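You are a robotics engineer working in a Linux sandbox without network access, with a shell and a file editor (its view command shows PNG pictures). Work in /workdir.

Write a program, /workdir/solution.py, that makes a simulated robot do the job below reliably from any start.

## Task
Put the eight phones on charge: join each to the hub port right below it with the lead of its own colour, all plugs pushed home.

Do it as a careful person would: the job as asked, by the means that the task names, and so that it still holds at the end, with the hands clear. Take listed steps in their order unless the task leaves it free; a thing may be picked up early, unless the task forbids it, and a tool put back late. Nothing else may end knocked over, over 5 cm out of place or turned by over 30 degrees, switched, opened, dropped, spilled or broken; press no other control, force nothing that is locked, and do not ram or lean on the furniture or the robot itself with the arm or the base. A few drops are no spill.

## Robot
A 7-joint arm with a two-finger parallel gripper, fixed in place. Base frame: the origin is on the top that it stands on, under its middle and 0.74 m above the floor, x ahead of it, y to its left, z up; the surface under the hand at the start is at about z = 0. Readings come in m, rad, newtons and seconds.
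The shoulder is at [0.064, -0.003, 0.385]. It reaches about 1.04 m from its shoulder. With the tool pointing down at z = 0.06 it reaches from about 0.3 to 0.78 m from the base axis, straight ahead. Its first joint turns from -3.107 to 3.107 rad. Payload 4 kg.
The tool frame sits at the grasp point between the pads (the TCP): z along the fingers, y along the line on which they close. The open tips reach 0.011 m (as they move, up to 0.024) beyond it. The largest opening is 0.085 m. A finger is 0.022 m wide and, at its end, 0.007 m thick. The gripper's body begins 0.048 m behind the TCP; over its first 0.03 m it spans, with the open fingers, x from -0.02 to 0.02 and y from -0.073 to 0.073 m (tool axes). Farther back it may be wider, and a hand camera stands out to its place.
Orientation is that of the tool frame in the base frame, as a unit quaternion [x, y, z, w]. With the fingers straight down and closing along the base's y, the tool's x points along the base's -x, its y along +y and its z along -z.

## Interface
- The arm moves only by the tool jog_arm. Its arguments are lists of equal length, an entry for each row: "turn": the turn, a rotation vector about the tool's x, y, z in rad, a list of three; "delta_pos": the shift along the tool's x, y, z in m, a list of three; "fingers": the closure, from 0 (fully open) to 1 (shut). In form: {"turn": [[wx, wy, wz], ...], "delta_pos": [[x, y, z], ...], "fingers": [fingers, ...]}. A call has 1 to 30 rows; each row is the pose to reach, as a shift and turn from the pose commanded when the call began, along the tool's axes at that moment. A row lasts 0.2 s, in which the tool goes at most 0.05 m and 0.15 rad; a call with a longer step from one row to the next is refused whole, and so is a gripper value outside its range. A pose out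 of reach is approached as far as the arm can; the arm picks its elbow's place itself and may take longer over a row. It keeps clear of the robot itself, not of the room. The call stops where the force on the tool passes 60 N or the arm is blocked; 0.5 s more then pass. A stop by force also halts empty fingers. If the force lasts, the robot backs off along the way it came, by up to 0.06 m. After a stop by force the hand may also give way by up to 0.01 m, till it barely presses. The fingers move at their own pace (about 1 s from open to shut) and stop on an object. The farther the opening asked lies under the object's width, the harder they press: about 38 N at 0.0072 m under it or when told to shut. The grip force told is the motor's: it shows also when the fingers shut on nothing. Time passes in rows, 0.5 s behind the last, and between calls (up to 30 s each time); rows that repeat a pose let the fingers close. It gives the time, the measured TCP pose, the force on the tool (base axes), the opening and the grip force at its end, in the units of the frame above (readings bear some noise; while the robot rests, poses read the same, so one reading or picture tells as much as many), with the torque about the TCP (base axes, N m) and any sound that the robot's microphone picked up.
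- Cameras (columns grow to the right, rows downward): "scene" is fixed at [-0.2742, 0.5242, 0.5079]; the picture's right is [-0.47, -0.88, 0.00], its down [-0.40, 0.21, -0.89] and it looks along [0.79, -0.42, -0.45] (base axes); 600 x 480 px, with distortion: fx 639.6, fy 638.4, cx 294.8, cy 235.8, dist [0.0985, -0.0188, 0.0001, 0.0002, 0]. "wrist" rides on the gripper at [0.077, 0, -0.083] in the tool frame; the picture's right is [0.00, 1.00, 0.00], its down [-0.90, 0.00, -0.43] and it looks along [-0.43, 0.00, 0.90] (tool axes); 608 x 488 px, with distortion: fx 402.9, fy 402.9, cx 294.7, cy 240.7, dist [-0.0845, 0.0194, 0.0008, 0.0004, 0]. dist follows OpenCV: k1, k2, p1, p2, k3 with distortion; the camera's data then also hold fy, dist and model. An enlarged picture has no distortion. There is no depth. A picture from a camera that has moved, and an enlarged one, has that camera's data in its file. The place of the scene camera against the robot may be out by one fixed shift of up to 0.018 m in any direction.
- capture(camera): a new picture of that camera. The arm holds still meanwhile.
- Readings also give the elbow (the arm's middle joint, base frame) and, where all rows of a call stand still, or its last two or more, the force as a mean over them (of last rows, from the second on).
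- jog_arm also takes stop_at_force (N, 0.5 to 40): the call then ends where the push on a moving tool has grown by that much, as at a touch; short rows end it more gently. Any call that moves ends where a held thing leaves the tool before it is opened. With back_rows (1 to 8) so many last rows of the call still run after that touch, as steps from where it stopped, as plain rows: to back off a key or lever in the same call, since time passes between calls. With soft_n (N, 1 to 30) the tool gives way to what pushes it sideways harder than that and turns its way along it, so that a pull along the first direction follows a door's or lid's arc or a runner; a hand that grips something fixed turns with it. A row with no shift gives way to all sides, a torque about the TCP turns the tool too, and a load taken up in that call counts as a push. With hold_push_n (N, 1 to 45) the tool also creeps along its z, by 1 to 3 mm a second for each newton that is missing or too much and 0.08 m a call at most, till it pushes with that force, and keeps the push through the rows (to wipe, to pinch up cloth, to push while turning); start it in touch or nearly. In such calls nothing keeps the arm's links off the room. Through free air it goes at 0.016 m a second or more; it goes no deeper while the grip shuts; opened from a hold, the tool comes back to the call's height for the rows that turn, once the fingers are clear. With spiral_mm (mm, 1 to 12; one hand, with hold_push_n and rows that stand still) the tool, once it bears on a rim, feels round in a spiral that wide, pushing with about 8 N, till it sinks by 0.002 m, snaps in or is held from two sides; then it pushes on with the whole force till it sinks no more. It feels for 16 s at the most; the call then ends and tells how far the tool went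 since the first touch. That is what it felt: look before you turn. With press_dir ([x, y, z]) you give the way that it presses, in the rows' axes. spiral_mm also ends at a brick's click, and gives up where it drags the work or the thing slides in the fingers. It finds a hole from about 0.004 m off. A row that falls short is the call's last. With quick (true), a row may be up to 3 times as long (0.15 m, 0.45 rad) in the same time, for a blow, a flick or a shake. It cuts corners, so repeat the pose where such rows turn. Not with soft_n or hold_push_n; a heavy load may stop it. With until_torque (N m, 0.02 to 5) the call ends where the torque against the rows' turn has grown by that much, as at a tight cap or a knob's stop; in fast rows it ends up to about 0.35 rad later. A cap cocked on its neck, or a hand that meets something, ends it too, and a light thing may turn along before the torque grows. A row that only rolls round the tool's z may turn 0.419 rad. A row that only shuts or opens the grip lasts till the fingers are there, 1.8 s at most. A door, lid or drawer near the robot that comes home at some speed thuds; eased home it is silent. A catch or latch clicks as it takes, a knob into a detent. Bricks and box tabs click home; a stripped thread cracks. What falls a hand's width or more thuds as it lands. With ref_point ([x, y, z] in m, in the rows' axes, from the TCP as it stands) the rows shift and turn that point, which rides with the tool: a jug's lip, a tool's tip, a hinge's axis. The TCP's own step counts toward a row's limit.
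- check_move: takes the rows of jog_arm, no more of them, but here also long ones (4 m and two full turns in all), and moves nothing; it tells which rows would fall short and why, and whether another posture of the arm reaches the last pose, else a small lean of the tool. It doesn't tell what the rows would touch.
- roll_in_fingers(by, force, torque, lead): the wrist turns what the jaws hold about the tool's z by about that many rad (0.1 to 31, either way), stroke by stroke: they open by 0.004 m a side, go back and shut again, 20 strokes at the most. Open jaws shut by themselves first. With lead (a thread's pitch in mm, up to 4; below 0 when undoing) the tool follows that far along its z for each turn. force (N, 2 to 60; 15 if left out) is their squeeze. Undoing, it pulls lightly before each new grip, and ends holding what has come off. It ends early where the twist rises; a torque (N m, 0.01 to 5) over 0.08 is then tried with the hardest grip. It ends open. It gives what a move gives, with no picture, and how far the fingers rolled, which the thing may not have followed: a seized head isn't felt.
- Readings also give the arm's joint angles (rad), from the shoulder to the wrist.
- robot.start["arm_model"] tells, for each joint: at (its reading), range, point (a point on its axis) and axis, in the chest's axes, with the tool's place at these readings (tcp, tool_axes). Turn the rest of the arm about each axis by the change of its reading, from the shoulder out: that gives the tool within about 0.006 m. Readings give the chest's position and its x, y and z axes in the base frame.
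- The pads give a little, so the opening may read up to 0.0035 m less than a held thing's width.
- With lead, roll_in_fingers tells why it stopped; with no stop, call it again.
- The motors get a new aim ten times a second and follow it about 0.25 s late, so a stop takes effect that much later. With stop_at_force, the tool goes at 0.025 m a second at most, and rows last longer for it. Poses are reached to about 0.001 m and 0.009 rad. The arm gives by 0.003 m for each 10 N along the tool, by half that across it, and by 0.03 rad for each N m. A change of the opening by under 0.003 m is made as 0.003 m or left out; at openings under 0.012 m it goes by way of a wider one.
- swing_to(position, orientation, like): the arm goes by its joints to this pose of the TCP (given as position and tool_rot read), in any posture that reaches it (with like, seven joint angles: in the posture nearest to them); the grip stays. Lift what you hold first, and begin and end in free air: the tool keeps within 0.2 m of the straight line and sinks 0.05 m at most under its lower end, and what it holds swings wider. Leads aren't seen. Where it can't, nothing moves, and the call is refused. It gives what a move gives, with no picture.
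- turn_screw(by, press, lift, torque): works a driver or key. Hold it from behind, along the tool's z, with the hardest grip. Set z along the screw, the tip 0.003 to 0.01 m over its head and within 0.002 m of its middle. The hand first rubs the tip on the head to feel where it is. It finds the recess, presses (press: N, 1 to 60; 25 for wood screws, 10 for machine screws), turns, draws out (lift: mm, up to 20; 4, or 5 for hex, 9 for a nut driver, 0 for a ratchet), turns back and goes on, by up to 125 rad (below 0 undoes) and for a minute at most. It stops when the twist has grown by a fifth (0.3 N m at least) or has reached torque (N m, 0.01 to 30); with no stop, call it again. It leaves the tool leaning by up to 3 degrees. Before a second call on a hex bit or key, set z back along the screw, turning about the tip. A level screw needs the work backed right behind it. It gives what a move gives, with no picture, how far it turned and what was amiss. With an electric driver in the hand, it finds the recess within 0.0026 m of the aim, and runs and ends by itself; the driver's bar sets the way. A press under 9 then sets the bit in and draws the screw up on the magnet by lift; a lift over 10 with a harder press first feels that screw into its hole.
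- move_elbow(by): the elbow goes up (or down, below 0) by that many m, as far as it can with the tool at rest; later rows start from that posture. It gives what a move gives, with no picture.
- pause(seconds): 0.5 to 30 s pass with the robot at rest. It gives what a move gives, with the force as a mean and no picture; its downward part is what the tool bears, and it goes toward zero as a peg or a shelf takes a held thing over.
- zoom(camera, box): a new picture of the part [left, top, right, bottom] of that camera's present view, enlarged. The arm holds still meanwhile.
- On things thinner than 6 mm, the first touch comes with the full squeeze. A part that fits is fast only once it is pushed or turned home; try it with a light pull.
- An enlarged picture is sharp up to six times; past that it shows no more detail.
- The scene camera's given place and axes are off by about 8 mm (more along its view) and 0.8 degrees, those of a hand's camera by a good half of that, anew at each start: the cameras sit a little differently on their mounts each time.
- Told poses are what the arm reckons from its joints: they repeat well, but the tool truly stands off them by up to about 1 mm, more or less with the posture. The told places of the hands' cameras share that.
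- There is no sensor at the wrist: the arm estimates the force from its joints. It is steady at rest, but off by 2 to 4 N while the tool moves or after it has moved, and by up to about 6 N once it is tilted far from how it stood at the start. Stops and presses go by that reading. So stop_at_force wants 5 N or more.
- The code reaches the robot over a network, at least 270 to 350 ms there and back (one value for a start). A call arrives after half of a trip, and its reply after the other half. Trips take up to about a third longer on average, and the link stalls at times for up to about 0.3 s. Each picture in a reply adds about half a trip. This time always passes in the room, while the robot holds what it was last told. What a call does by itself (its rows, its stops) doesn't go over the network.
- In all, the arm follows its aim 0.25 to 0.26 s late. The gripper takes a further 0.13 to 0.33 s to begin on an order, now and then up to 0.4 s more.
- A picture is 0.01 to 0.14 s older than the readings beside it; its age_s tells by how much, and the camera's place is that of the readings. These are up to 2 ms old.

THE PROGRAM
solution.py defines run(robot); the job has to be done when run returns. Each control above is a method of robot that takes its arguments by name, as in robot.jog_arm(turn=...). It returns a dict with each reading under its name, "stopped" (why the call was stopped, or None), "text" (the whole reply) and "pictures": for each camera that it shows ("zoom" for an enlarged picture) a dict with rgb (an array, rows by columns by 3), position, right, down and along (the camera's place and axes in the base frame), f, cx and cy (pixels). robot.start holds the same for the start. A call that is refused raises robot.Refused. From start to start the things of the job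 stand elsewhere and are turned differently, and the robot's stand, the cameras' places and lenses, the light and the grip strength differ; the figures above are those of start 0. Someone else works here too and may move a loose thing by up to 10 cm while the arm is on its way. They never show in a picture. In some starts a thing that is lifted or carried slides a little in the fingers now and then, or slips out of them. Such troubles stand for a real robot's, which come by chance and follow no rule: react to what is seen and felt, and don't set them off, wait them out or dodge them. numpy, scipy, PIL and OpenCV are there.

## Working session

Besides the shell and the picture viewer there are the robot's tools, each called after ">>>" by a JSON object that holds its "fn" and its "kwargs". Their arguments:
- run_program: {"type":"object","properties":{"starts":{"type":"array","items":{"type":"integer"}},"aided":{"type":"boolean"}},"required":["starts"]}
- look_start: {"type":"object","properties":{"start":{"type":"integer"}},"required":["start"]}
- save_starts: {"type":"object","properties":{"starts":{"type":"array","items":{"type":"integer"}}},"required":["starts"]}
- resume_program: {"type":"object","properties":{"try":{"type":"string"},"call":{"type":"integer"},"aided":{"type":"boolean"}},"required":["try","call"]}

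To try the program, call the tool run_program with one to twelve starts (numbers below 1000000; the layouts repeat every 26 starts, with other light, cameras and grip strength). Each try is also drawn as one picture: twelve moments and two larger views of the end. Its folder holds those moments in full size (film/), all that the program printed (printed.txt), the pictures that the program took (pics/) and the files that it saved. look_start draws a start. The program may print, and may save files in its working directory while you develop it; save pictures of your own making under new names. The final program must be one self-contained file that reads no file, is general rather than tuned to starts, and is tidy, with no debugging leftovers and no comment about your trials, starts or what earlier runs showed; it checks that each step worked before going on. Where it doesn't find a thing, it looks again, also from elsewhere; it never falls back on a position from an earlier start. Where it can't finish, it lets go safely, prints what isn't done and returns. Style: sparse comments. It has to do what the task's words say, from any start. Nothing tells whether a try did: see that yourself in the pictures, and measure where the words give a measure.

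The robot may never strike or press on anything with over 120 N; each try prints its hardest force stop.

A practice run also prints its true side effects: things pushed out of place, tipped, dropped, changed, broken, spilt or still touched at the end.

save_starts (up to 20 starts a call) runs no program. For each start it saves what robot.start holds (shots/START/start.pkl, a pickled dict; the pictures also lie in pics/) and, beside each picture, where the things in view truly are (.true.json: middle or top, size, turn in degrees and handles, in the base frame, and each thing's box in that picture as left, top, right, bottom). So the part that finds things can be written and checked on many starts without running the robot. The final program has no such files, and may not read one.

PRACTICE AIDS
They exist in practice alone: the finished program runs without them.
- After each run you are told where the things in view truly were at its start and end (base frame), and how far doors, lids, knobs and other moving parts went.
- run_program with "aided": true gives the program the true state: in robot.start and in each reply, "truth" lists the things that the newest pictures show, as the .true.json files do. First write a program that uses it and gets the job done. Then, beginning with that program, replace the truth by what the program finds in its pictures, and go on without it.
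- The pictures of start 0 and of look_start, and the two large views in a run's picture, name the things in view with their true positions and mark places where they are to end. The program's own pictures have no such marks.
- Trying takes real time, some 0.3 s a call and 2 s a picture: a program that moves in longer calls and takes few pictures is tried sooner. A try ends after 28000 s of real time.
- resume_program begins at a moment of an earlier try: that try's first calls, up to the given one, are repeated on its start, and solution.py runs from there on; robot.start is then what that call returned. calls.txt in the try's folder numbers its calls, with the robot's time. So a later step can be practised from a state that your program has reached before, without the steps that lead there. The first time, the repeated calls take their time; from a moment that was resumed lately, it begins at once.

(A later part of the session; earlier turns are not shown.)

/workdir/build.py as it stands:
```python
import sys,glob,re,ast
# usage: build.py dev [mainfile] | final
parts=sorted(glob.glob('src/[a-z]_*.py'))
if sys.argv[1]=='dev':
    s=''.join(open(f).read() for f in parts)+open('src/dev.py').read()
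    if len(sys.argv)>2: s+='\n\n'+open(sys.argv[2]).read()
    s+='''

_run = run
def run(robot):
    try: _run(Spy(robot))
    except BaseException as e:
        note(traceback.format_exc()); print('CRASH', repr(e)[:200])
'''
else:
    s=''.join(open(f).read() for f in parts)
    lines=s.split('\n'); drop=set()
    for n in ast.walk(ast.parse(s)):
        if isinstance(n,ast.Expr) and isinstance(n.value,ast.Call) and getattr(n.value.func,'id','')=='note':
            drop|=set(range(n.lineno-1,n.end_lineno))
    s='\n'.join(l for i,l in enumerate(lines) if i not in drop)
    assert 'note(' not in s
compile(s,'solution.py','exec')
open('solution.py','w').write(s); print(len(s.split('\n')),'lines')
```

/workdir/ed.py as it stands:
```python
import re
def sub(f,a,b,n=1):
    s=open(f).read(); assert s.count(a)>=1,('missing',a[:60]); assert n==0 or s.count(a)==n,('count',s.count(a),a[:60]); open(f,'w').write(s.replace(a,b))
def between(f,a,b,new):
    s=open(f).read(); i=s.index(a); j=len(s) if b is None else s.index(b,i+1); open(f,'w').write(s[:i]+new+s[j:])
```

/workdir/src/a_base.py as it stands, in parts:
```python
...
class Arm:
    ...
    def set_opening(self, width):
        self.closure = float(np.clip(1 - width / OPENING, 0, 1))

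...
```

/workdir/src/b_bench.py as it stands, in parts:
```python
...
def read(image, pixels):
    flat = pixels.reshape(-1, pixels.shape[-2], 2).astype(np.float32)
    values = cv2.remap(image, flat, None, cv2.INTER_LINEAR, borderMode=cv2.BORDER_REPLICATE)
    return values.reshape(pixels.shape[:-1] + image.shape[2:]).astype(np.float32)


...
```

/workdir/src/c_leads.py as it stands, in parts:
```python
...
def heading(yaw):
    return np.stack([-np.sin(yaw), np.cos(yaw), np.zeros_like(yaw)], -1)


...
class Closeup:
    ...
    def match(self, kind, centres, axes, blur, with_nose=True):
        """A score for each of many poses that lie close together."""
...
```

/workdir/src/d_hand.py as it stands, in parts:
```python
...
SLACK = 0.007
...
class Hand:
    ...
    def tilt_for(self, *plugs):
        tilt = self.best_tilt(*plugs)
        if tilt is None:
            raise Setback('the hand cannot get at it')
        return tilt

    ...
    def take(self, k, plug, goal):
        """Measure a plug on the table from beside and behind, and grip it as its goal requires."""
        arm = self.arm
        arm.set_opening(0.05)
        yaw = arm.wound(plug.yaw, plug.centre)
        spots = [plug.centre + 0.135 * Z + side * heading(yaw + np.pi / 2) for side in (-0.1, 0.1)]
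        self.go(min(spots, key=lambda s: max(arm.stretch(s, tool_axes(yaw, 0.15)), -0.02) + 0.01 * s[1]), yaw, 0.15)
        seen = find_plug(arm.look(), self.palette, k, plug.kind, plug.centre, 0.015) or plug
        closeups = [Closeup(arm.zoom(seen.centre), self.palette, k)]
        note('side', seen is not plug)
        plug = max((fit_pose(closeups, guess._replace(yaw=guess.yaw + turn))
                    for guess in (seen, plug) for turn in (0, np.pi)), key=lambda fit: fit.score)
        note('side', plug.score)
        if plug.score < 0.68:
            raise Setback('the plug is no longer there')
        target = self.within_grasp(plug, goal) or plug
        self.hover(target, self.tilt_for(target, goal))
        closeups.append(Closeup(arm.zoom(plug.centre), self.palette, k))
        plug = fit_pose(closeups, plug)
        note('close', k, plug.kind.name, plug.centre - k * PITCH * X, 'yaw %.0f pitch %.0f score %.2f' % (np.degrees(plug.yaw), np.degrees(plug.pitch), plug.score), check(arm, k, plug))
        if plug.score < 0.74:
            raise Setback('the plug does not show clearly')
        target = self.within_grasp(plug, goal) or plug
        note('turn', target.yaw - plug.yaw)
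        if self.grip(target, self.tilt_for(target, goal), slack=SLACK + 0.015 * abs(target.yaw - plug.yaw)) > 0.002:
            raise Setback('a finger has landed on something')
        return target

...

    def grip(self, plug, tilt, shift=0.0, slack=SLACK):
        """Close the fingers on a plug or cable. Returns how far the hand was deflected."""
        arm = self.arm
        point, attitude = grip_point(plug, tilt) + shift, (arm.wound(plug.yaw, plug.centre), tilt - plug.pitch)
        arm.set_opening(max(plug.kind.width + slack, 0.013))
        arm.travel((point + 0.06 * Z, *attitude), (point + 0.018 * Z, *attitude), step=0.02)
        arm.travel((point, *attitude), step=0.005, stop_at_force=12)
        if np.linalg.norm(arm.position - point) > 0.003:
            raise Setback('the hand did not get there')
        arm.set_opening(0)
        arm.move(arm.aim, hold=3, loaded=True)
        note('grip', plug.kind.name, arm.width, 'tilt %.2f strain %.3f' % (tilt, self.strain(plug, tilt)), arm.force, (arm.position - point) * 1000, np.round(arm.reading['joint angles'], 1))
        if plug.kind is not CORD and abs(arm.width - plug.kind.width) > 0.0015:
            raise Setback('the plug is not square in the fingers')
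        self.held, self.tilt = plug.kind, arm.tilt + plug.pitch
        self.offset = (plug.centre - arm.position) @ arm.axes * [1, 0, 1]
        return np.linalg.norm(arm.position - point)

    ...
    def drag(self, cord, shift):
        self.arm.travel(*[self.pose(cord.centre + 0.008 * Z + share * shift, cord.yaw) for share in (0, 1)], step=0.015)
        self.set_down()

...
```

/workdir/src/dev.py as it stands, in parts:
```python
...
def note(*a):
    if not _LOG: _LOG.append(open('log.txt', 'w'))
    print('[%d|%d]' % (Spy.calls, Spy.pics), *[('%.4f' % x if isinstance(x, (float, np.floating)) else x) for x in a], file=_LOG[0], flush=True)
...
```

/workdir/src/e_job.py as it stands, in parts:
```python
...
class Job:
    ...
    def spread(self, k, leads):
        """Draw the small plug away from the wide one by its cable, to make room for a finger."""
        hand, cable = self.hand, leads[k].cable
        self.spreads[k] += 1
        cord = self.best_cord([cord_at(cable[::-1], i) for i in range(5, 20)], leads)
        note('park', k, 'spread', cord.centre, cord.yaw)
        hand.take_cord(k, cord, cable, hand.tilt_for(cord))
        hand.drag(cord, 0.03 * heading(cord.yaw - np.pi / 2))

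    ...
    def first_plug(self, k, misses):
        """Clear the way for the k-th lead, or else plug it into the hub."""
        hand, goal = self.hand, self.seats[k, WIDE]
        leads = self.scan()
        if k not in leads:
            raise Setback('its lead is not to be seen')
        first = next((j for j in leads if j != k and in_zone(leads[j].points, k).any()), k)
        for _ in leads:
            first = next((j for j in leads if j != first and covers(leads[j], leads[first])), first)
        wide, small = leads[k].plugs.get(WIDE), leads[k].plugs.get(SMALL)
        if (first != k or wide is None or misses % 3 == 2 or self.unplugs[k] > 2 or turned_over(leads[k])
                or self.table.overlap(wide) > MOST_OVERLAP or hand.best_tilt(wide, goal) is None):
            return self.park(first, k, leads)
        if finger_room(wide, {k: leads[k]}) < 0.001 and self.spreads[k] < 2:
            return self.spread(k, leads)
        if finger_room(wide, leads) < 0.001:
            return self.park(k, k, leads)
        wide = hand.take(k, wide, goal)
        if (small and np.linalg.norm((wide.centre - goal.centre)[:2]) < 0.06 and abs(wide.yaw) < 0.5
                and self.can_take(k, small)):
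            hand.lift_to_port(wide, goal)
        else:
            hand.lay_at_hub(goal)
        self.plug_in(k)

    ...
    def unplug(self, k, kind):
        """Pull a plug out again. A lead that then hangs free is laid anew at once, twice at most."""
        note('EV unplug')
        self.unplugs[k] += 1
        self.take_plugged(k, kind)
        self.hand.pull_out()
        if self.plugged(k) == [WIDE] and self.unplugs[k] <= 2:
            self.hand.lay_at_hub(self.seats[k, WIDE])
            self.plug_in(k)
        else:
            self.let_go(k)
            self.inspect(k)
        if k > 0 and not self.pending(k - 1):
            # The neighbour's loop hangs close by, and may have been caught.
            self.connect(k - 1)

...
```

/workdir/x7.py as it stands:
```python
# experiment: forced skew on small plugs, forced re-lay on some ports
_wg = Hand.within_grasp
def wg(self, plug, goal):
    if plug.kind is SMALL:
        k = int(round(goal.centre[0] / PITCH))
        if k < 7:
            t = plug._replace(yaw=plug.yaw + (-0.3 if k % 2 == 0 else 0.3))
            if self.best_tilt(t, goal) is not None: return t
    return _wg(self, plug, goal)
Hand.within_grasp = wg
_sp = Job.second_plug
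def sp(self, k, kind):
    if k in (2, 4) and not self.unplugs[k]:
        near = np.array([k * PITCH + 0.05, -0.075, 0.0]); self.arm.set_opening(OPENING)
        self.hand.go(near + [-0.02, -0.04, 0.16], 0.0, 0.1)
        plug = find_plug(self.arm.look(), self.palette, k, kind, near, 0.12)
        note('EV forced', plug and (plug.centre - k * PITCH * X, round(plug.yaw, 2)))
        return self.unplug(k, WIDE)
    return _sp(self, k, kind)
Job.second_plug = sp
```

>>> {"fn": "run_program", "kwargs": {"starts": [231,261,266,272], "aided": true}}

```text
start 231: the program ran to its end; ended at 1272 s after 794 calls; force stops 0; side effects: none; picture: runs/036_start231/film.png
truly, at the start (base frame, m): red charging lead middle [0.356, 0.151, 0.002]; wide red plug middle [0.33, 0.219, 0.004], turned 7.0 degrees; small red plug middle [0.364, 0.222, 0.004], turned 7.0 degrees; yellow charging lead middle [0.567, 0.192, 0.002]; wide yellow plug middle [0.544, 0.261, 0.004], turned 5.0 degrees; small yellow plug middle [0.578, 0.263, 0.004], turned 5.0 degrees; blue charging lead middle [0.306, 0.233, 0.002]; wide blue plug middle [0.289, 0.3, 0.004], turned 9.0 degrees; small blue plug middle [0.323, 0.304, 0.004], turned 9.0 degrees; white charging lead middle [0.394, 0.212, 0.002]; wide white plug middle [0.4, 0.287, 0.004], turned -28.0 degrees; small white plug middle [0.43, 0.27, 0.004], turned -28.0 degrees; green charging lead middle [0.698, 0.179, 0.002]; wide green plug middle [0.689, 0.251, 0.004], turned -6.0 degrees; small green plug middle [0.723, 0.246, 0.004], turned -6.0 degrees; purple charging lead middle [0.772, 0.236, 0.002]
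truly, at the end (base frame, m): red charging lead middle [0.319, 0.324, 0.049]; wide red plug middle [0.297, 0.342, 0.032], turned 0.0 degrees; small red plug middle [0.298, 0.395, 0.079], turned 0.0 degrees; yellow charging lead middle [0.387, 0.325, 0.045]; wide yellow plug middle [0.363, 0.342, 0.032], turned 0.0 degrees; small yellow plug middle [0.364, 0.395, 0.079], turned 0.0 degrees; blue charging lead middle [0.44, 0.308, 0.046]; wide blue plug middle [0.429, 0.342, 0.032], turned 0.0 degrees; small blue plug middle [0.429, 0.395, 0.079], turned 0.0 degrees; white charging lead middle [0.522, 0.329, 0.035]; wide white plug middle [0.495, 0.342, 0.032], turned 0.0 degrees; small white plug middle [0.495, 0.395, 0.079], turned 0.0 degrees; green charging lead middle [0.583, 0.32, 0.044]; wide green plug middle [0.561, 0.342, 0.032], turned 0.0 degrees; small green plug middle [0.561, 0.395, 0.079], turned 0.0 degrees; purple charging lead middle [0.65, 0.326, 0.043]
All phones are on charge.

start 261: the program ran to its end; ended at 1198 s after 751 calls; force stops 0; side effects: none; picture: runs/036_start261/film.png
truly, at the start (base frame, m): red charging lead middle [0.295, 0.225, 0.002]; wide red plug middle [0.281, 0.296, 0.004], turned -3.0 degrees; small red plug middle [0.315, 0.293, 0.004], turned -3.0 degrees; yellow charging lead middle [0.521, 0.225, 0.002]; wide yellow plug middle [0.495, 0.293, 0.004], turned 8.0 degrees; small yellow plug middle [0.529, 0.296, 0.004], turned 8.0 degrees; blue charging lead middle [0.22, 0.145, 0.002]; wide blue plug middle [0.224, 0.217, 0.004], turned -17.0 degrees; small blue plug middle [0.256, 0.206, 0.004], turned -17.0 degrees; white charging lead middle [0.382, 0.171, 0.002]; wide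 white plug middle [0.347, 0.234, 0.004], turned 15.0 degrees; small white plug middle [0.381, 0.242, 0.004], turned 15.0 degrees; green charging lead middle [0.653, 0.209, 0.002]; wide green plug middle [0.636, 0.28, 0.004], turned 0.0 degrees; small green plug middle [0.67, 0.279, 0.004], turned 0.0 degrees; purple charging lead middle [0.708, 0.195, 0.002]
truly, at the end (base frame, m): red charging lead middle [0.259, 0.32, 0.067]; wide red plug middle [0.247, 0.342, 0.032], turned 0.0 degrees; small red plug middle [0.247, 0.395, 0.079], turned 0.0 degrees; yellow charging lead middle [0.337, 0.326, 0.045]; wide yellow plug middle [0.313, 0.342, 0.032], turned 0.0 degrees; small yellow plug middle [0.313, 0.395, 0.079], turned 0.0 degrees; blue charging lead middle [0.402, 0.321, 0.043]; wide blue plug middle [0.379, 0.342, 0.032], turned 0.0 degrees; small blue plug middle [0.379, 0.395, 0.079], turned 0.0 degrees; white charging lead middle [0.469, 0.326, 0.044]; wide white plug middle [0.445, 0.342, 0.032], turned 0.0 degrees; small white plug middle [0.445, 0.395, 0.079], turned 0.0 degrees; green charging lead middle [0.533, 0.323, 0.043]; wide green plug middle [0.511, 0.342, 0.032], turned 0.0 degrees; small green plug middle [0.51, 0.395, 0.079], turned 0.0 degrees; purple charging lead middle [0.599, 0.322, 0.043]
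All phones are on charge.

start 266: the program ran to its end; ended at 1290 s after 774 calls; force stops 0; side effects: none; picture: runs/036_start266/film.png
truly, at the start (base frame, m): red charging lead middle [0.366, 0.109, 0.002]; wide red plug middle [0.34, 0.177, 0.004], turned 7.0 degrees; small red plug middle [0.374, 0.18, 0.004], turned 7.0 degrees; yellow charging lead middle [0.56, 0.191, 0.002]; wide yellow plug middle [0.54, 0.261, 0.004], turned 3.0 degrees; small yellow plug middle [0.574, 0.262, 0.004], turned 3.0 degrees; blue charging lead middle [0.284, 0.113, 0.002]; wide blue plug middle [0.271, 0.184, 0.004], turned -3.0 degrees; small blue plug middle [0.305, 0.181, 0.004], turned -3.0 degrees; white charging lead middle [0.41, 0.192, 0.002]; wide white plug middle [0.406, 0.264, 0.004], turned -10.0 degrees; small white plug middle [0.439, 0.257, 0.004], turned -10.0 degrees; green charging lead middle [0.679, 0.101, 0.002]; wide green plug middle [0.678, 0.174, 0.004], turned -13.0 degrees; small green plug middle [0.711, 0.165, 0.004], turned -13.0 degrees; purple charging lead middle [0.803, 0.136, 0.002]
truly, at the end (base frame, m): red charging lead middle [0.319, 0.269, 0.048]; wide red plug middle [0.297, 0.292, 0.032], turned 0.0 degrees; small red plug middle [0.297, 0.345, 0.079], turned 0.0 degrees; yellow charging lead middle [0.388, 0.276, 0.045]; wide yellow plug middle [0.363, 0.292, 0.032], turned 0.0 degrees; small yellow plug middle [0.363, 0.345, 0.079], turned 0.0 degrees; blue charging lead middle [0.452, 0.275, 0.044]; wide blue plug middle [0.429, 0.292, 0.032], turned 0.0 degrees; small blue plug middle [0.429, 0.345, 0.079], turned 0.0 degrees; white charging lead middle [0.519, 0.279, 0.046]; wide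 white plug middle [0.495, 0.292, 0.032], turned 0.0 degrees; small white plug middle [0.495, 0.345, 0.079], turned 0.0 degrees; green charging lead middle [0.584, 0.271, 0.043]; wide green plug middle [0.561, 0.292, 0.032], turned 0.0 degrees; small green plug middle [0.561, 0.345, 0.079], turned 0.0 degrees; purple charging lead middle [0.611, 0.27, 0.07]
All phones are on charge.

start 272: the program ran to its end; ended at 1357 s after 827 calls; force stops 0; side effects: none; picture: runs/036_start272/film.png
truly, at the start (base frame, m): red charging lead middle [0.36, 0.151, 0.002]; wide red plug middle [0.341, 0.22, 0.004], turned 2.0 degrees; small red plug middle [0.375, 0.22, 0.004], turned 2.0 degrees; yellow charging lead middle [0.551, 0.177, 0.002]; wide yellow plug middle [0.546, 0.25, 0.004], turned -10.0 degrees; small yellow plug middle [0.579, 0.243, 0.004], turned -10.0 degrees; blue charging lead middle [0.263, 0.136, 0.002]; wide blue plug middle [0.268, 0.208, 0.004], turned -18.0 degrees; small blue plug middle [0.3, 0.196, 0.004], turned -18.0 degrees; white charging lead middle [0.404, 0.234, 0.002]; wide white plug middle [0.361, 0.293, 0.004], turned 23.0 degrees; small white plug middle [0.393, 0.305, 0.004], turned 23.0 degrees; green charging lead middle [0.696, 0.237, 0.002]; wide green plug middle [0.682, 0.308, 0.004], turned -2.0 degrees; small green plug middle [0.716, 0.305, 0.004], turned -2.0 degrees; purple charging lead middle [0.758, 0.216, 0.002]
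truly, at the end (base frame, m): red charging lead middle [0.318, 0.316, 0.049]; wide red plug middle [0.297, 0.342, 0.032], turned 0.0 degrees; small red plug middle [0.297, 0.395, 0.079], turned 0.0 degrees; yellow charging lead middle [0.387, 0.325, 0.046]; wide yellow plug middle [0.363, 0.342, 0.032], turned 0.0 degrees; small yellow plug middle [0.363, 0.395, 0.079], turned 0.0 degrees; blue charging lead middle [0.451, 0.314, 0.044]; wide blue plug middle [0.429, 0.342, 0.032], turned 0.0 degrees; small blue plug middle [0.429, 0.395, 0.079], turned 0.0 degrees; white charging lead middle [0.519, 0.325, 0.044]; wide white plug middle [0.495, 0.342, 0.032], turned 0.0 degrees; small white plug middle [0.495, 0.395, 0.079], turned 0.0 degrees; green charging lead middle [0.581, 0.318, 0.044]; wide green plug middle [0.561, 0.342, 0.032], turned 0.0 degrees; small green plug middle [0.56, 0.395, 0.079], turned 0.0 degrees; purple charging lead middle [0.652, 0.317, 0.042]
All phones are on charge.
```

```bash
cd /workdir; python3 lg.py 036 | sed 's/array//g; s/  */ /g' | cut -c1-1100; for s in 231 261 266 272; do echo == $s; grep -A12 "close . small" runs/036_start$s/log.txt | grep "turn\|grip small\|before" | sed 's/^\[[0-9|]*\] //; s/tilt 0.*//; s/  */ /g' | paste -sd' ' | sed 's/turn/\nturn/g' | cut -c1-120; done
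```

```text
036_start231 793|234 |0: d0 l2 d3.*.* |1: d6.*.* |2:.* [286|86 forced (([ 0.0568, -0.107 , 0.0035]), -0.44)] [286|86 unplug] {291|86 ['heard: pop']}.*.* |3: d7 s3.* [423|123 cannot (([ 0.0133, -0.0192, 0.0035]), 0.37)] [423|123 unplug] {428|123 ['heard: pop']}.*.* |4: (146 x-0.3 y-0.2 z-1.1 t99).* [518|148 forced (([ 0.0865, -0.092 , 0.0035]), -0.97)] [518|148 unplug] {523|148 ['heard: pop']} (150 x0.1 y0.6 z-1.0 t93).*.* |5:.*.* |6:.*.* |7:.*.*
036_start261 750|223 |0: l2 d3.* (41 x0.8 y0.7 z0.1 t87).* |1: d6.*.* |2:.* [262|80 forced (([ 0.0692, -0.0833, 0.0035]), -0.72)] [262|80 unplug] {267|80 ['heard: pop']} (82 x0.5 y-1.0 z-1.7 t88)..*.* |3:.* (111 x0.5 y2.0 z0.5 t90).* |4: d7.* [453|131 forced (([ 0.0846, -0.0807, 0.0035]), -0.87)] [453|131 unplug] {458|131 ['heard: pop']} (133 x1.0 y0.2 z0.3 t93).*.* |5:.*.* |6: s6.*.* |7:.*.*
036_start266 773|235 |0: d2 d3.* (53 x0.3 y3.7 z0.2 t88). (54 x0.4 y4.1 z0.7 t88).* |1: (66 x0.6 y0.0 z0.3 t94).*.* |2: d6.* [294|93 forced (([ 0.0805, -0.0715, 0.0035]), -0.76)] [294|93 unplug] {299|93 ['heard: pop']}.*.* |3: (116 x0.6 y0.7 z0.2 t93).* (123 x-0.1 y1.7 z0.4 t91).* |4: d7.* [477|143 forced (([ 0.086 , -0.09 , 0.0035]), -0.95)] [477|143 unplug] {482|143 ['heard: pop']}.* (154 x0.1 y3.4 z0.1 t88).* |5:.*.* |6:.*.* |7: s7.*.*
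036_start272 826|252 |0: l2 d3.*.* |1: d6.*.* |2: s2 s2 l2.* [350|110 forced (([ 0.0531, -0.048 , 0.0035]), -0.13)] [350|110 unplug] {355|110 ['heard: pop']}.* (121 x0.1 y1.8 z0.9 t90).* |3: s3.*.* |4: d7.* [553|166 forced (([ 0.0807, -0.1736, 0.0035]), -1.85)] [553|166 unplug] {558|166 ['heard: pop']}.*.* |5:.*.* |6:.*.* |7:.*.*
== 231

turn -0.3000 grip small 0.0120  before TRUE[ 0.7 -1. -0. ] dyaw -0 tilt 89 
turn 0.3000 grip small 0.0120  before TRUE[ 0.3 0.2 -0. ] dyaw -0 tilt 91 
turn -0.3000 grip small 0.0120  before TRUE[-0. 1.5 0.4] dyaw -0 tilt 88 
turn 0.3000 grip small 0.0120  before TRUE[ 0.1 -0.1 0.1] dyaw -0 tilt 91 
turn -0.3000 grip small 0.0120  before TRUE[0.4 0.6 0.2] dyaw -1 tilt 90 
turn 0.3000 grip small 0.0120  before no truth 
turn -0.3000 grip small 0.0120  before no truth 
turn 0.0000 grip small 0.0120  before no truth
== 261

turn -0.3000 grip small 0.0119  before TRUE[0.8 0.7 0.1] dyaw -0 tilt 87 
turn 0.3000 grip small 0.0119  before TRUE[0.7 0.5 0.9] dyaw -0 tilt 90 
turn -0.3000 grip small 0.0119  before TRUE[0.5 1.6 0.5] dyaw -0 tilt 89 
turn 0.3000 grip small 0.0119  before TRUE[0.5 2. 0.5] dyaw -0 tilt 90 
turn -0.3000 grip small 0.0119  before TRUE[ 0.5 -1.5 0.2] dyaw -0 tilt 90 
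turn 0.3000 grip small 0.0119  before no truth 
turn -0.3000 grip small 0.0119  before no truth 
turn 0.0000 grip small 0.0119  before no truth
== 266

turn -0.3000 grip small 0.0120  before TRUE[0.3 3.7 0.2] dyaw 0 tilt 88 before TRUE[0.4 4.1 0.7] dyaw 0 tilt 88 
turn 0.3000 grip small 0.0120  before TRUE[0.1 0.8 0.6] dyaw 0 tilt 89 
turn -0.3000 grip small 0.0120  before TRUE[ 0.6 0.7 -0.1] dyaw 0 tilt 91 
turn 0.3000 grip small 0.0120  before TRUE[-0.1 1.7 0.4] dyaw 0 tilt 91 
turn -0.3000 grip small 0.0120  before TRUE[0.1 3.4 0.1] dyaw 0 tilt 88 
turn 0.3000 grip small 0.0120  before no truth 
turn -0.3000 grip small 0.0120  before no truth 
turn 0.0000 grip small 0.0120  before no truth
== 272

turn -0.3000 grip small 0.0119  before TRUE[0.5 1.4 0.8] dyaw 0 tilt 88 
turn 0.3000 grip small 0.0119  before TRUE[0.5 1.6 0.7] dyaw 0 tilt 91 
turn -0.3000 grip small 0.0119  before TRUE[0.1 1.8 0.9] dyaw 0 tilt 90 
turn 0.3000 grip small 0.0119  before TRUE[0.8 1.2 1. ] dyaw 0 tilt 92 
turn -0.3000 grip small 0.0119  before TRUE[0.3 1.2 0.3] dyaw 0 tilt 88 
turn 0.3000 grip small 0.0119  before no truth 
turn -0.3000 grip small 0.0119  before no truth 
turn 0.0000 grip small 0.0119  before no truth
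```

```bash
cd /workdir && cat > spv.py <<'EOF'
import re,glob,sys,cv2,numpy as np
tiles=[]
for run in sorted(glob.glob('runs/%s_start*'%sys.argv[1])):
    L=open(run+'/log.txt').read().split('\n')
    for i,l in enumerate(L):
        m=re.match(r'\[(\d+)\|(\d+)\] park (\d) spread \[(.*?)\]',l)
        if not m: continue
        c=np.array(m[4].split(),float); nxt=[re.search(r'map\d+',x)[0] for x in L[i:] if ' scan ' in x][:1]
        pair=[]
        for name in ['map%03d'%int(m[2])]+nxt:
            im=cv2.copyMakeBorder(cv2.imread(run+'/'+name+'.jpg'),100,100,100,100,0)
            u,v=int((c[0]+.16)*1000)+100,int(-c[1]*1000)+100
            cv2.circle(im,(u,v),4,(0,0,255),1)
            t=im[v-80:v+110,u-80:u+70].copy(); cv2.putText(t,run[-3:]+name[3:],(2,185),0,.45,(255,0,255),1); pair.append(t)
        tiles.append(np.vstack(pair))
tiles=tiles[:20]
while len(tiles)%min(len(tiles),10): tiles.append(tiles[0]*0)
im=np.vstack([np.hstack(tiles[i:i+10]) for i in range(0,len(tiles),10)])
cv2.imwrite('v/m.jpg',cv2.resize(im,None,fx=1.3 if len(tiles)<8 else 1,fy=1.3 if len(tiles)<8 else 1))
EOF
python3 spv.py 036
```

```text
(no output)
```

View /workdir/v/m.jpg

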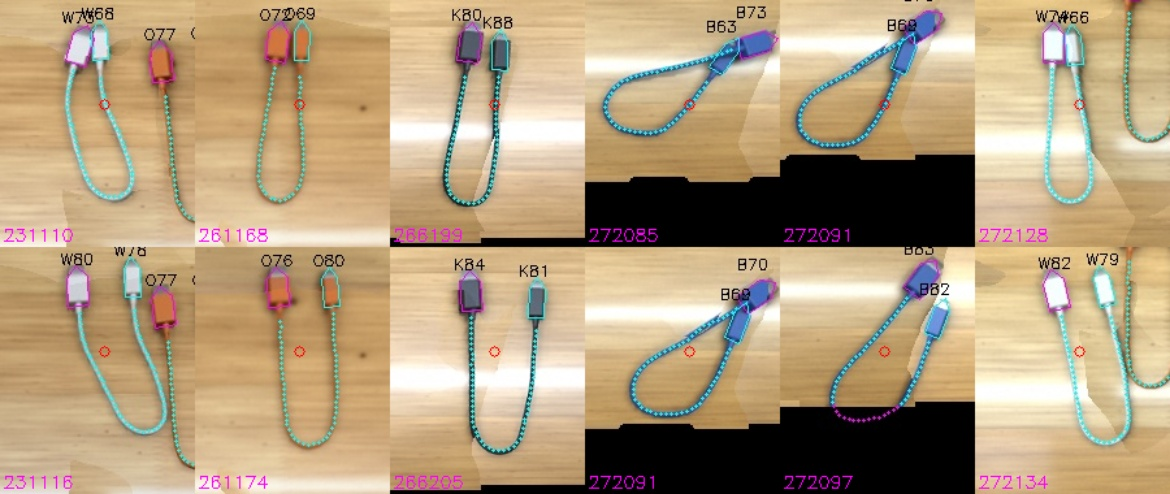

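```bash
cd /workdir && python3 - <<'EOF'
from ed import *
f='src/e_job.py'
sub(f,"hand.drag(cord, 0.03 * heading(cord.yaw - np.pi / 2))","hand.drag(cord, (0.015 + 0.015 * self.spreads[k]) * heading(cord.yaw - np.pi / 2))")
sub(f,"and self.spreads[k] < 2:","and self.spreads[k] < 3:")
sub(f,"self.unplugs[k] > 2 or","self.unplugs[k] > 5 or")
sub(f,"and self.unplugs[k] <= 2:","and self.unplugs[k] % 3:")
sub(f,"is laid anew at once, twice at most.","is laid anew at once, two times in three.")
sub('src/d_hand.py','''        note('turn', target.yaw - plug.yaw)
        if self.grip(target, self.tilt_for(target, goal), slack=SLACK + 0.015 * abs(target.yaw - plug.yaw)) > 0.002:
''','''        note('turn', target.yaw - plug.yaw)
        turn = abs(target.yaw - plug.yaw)
        if self.grip(target, self.tilt_for(target, goal), 0.008 * turn * heading(target.yaw), 0.015 * turn) > 0.002:
''')
sub('src/d_hand.py',"def grip(self, plug, tilt, shift=0.0, slack=SLACK):","def grip(self, plug, tilt, shift=0.0, wider=0.0):")
sub('src/d_hand.py',"arm.set_opening(max(plug.kind.width + slack, 0.013))","arm.set_opening(max(plug.kind.width + SLACK + wider, 0.013))")
EOF
python3 build.py dev; cp -r src keep/src037
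```

```text
1580 lines
```

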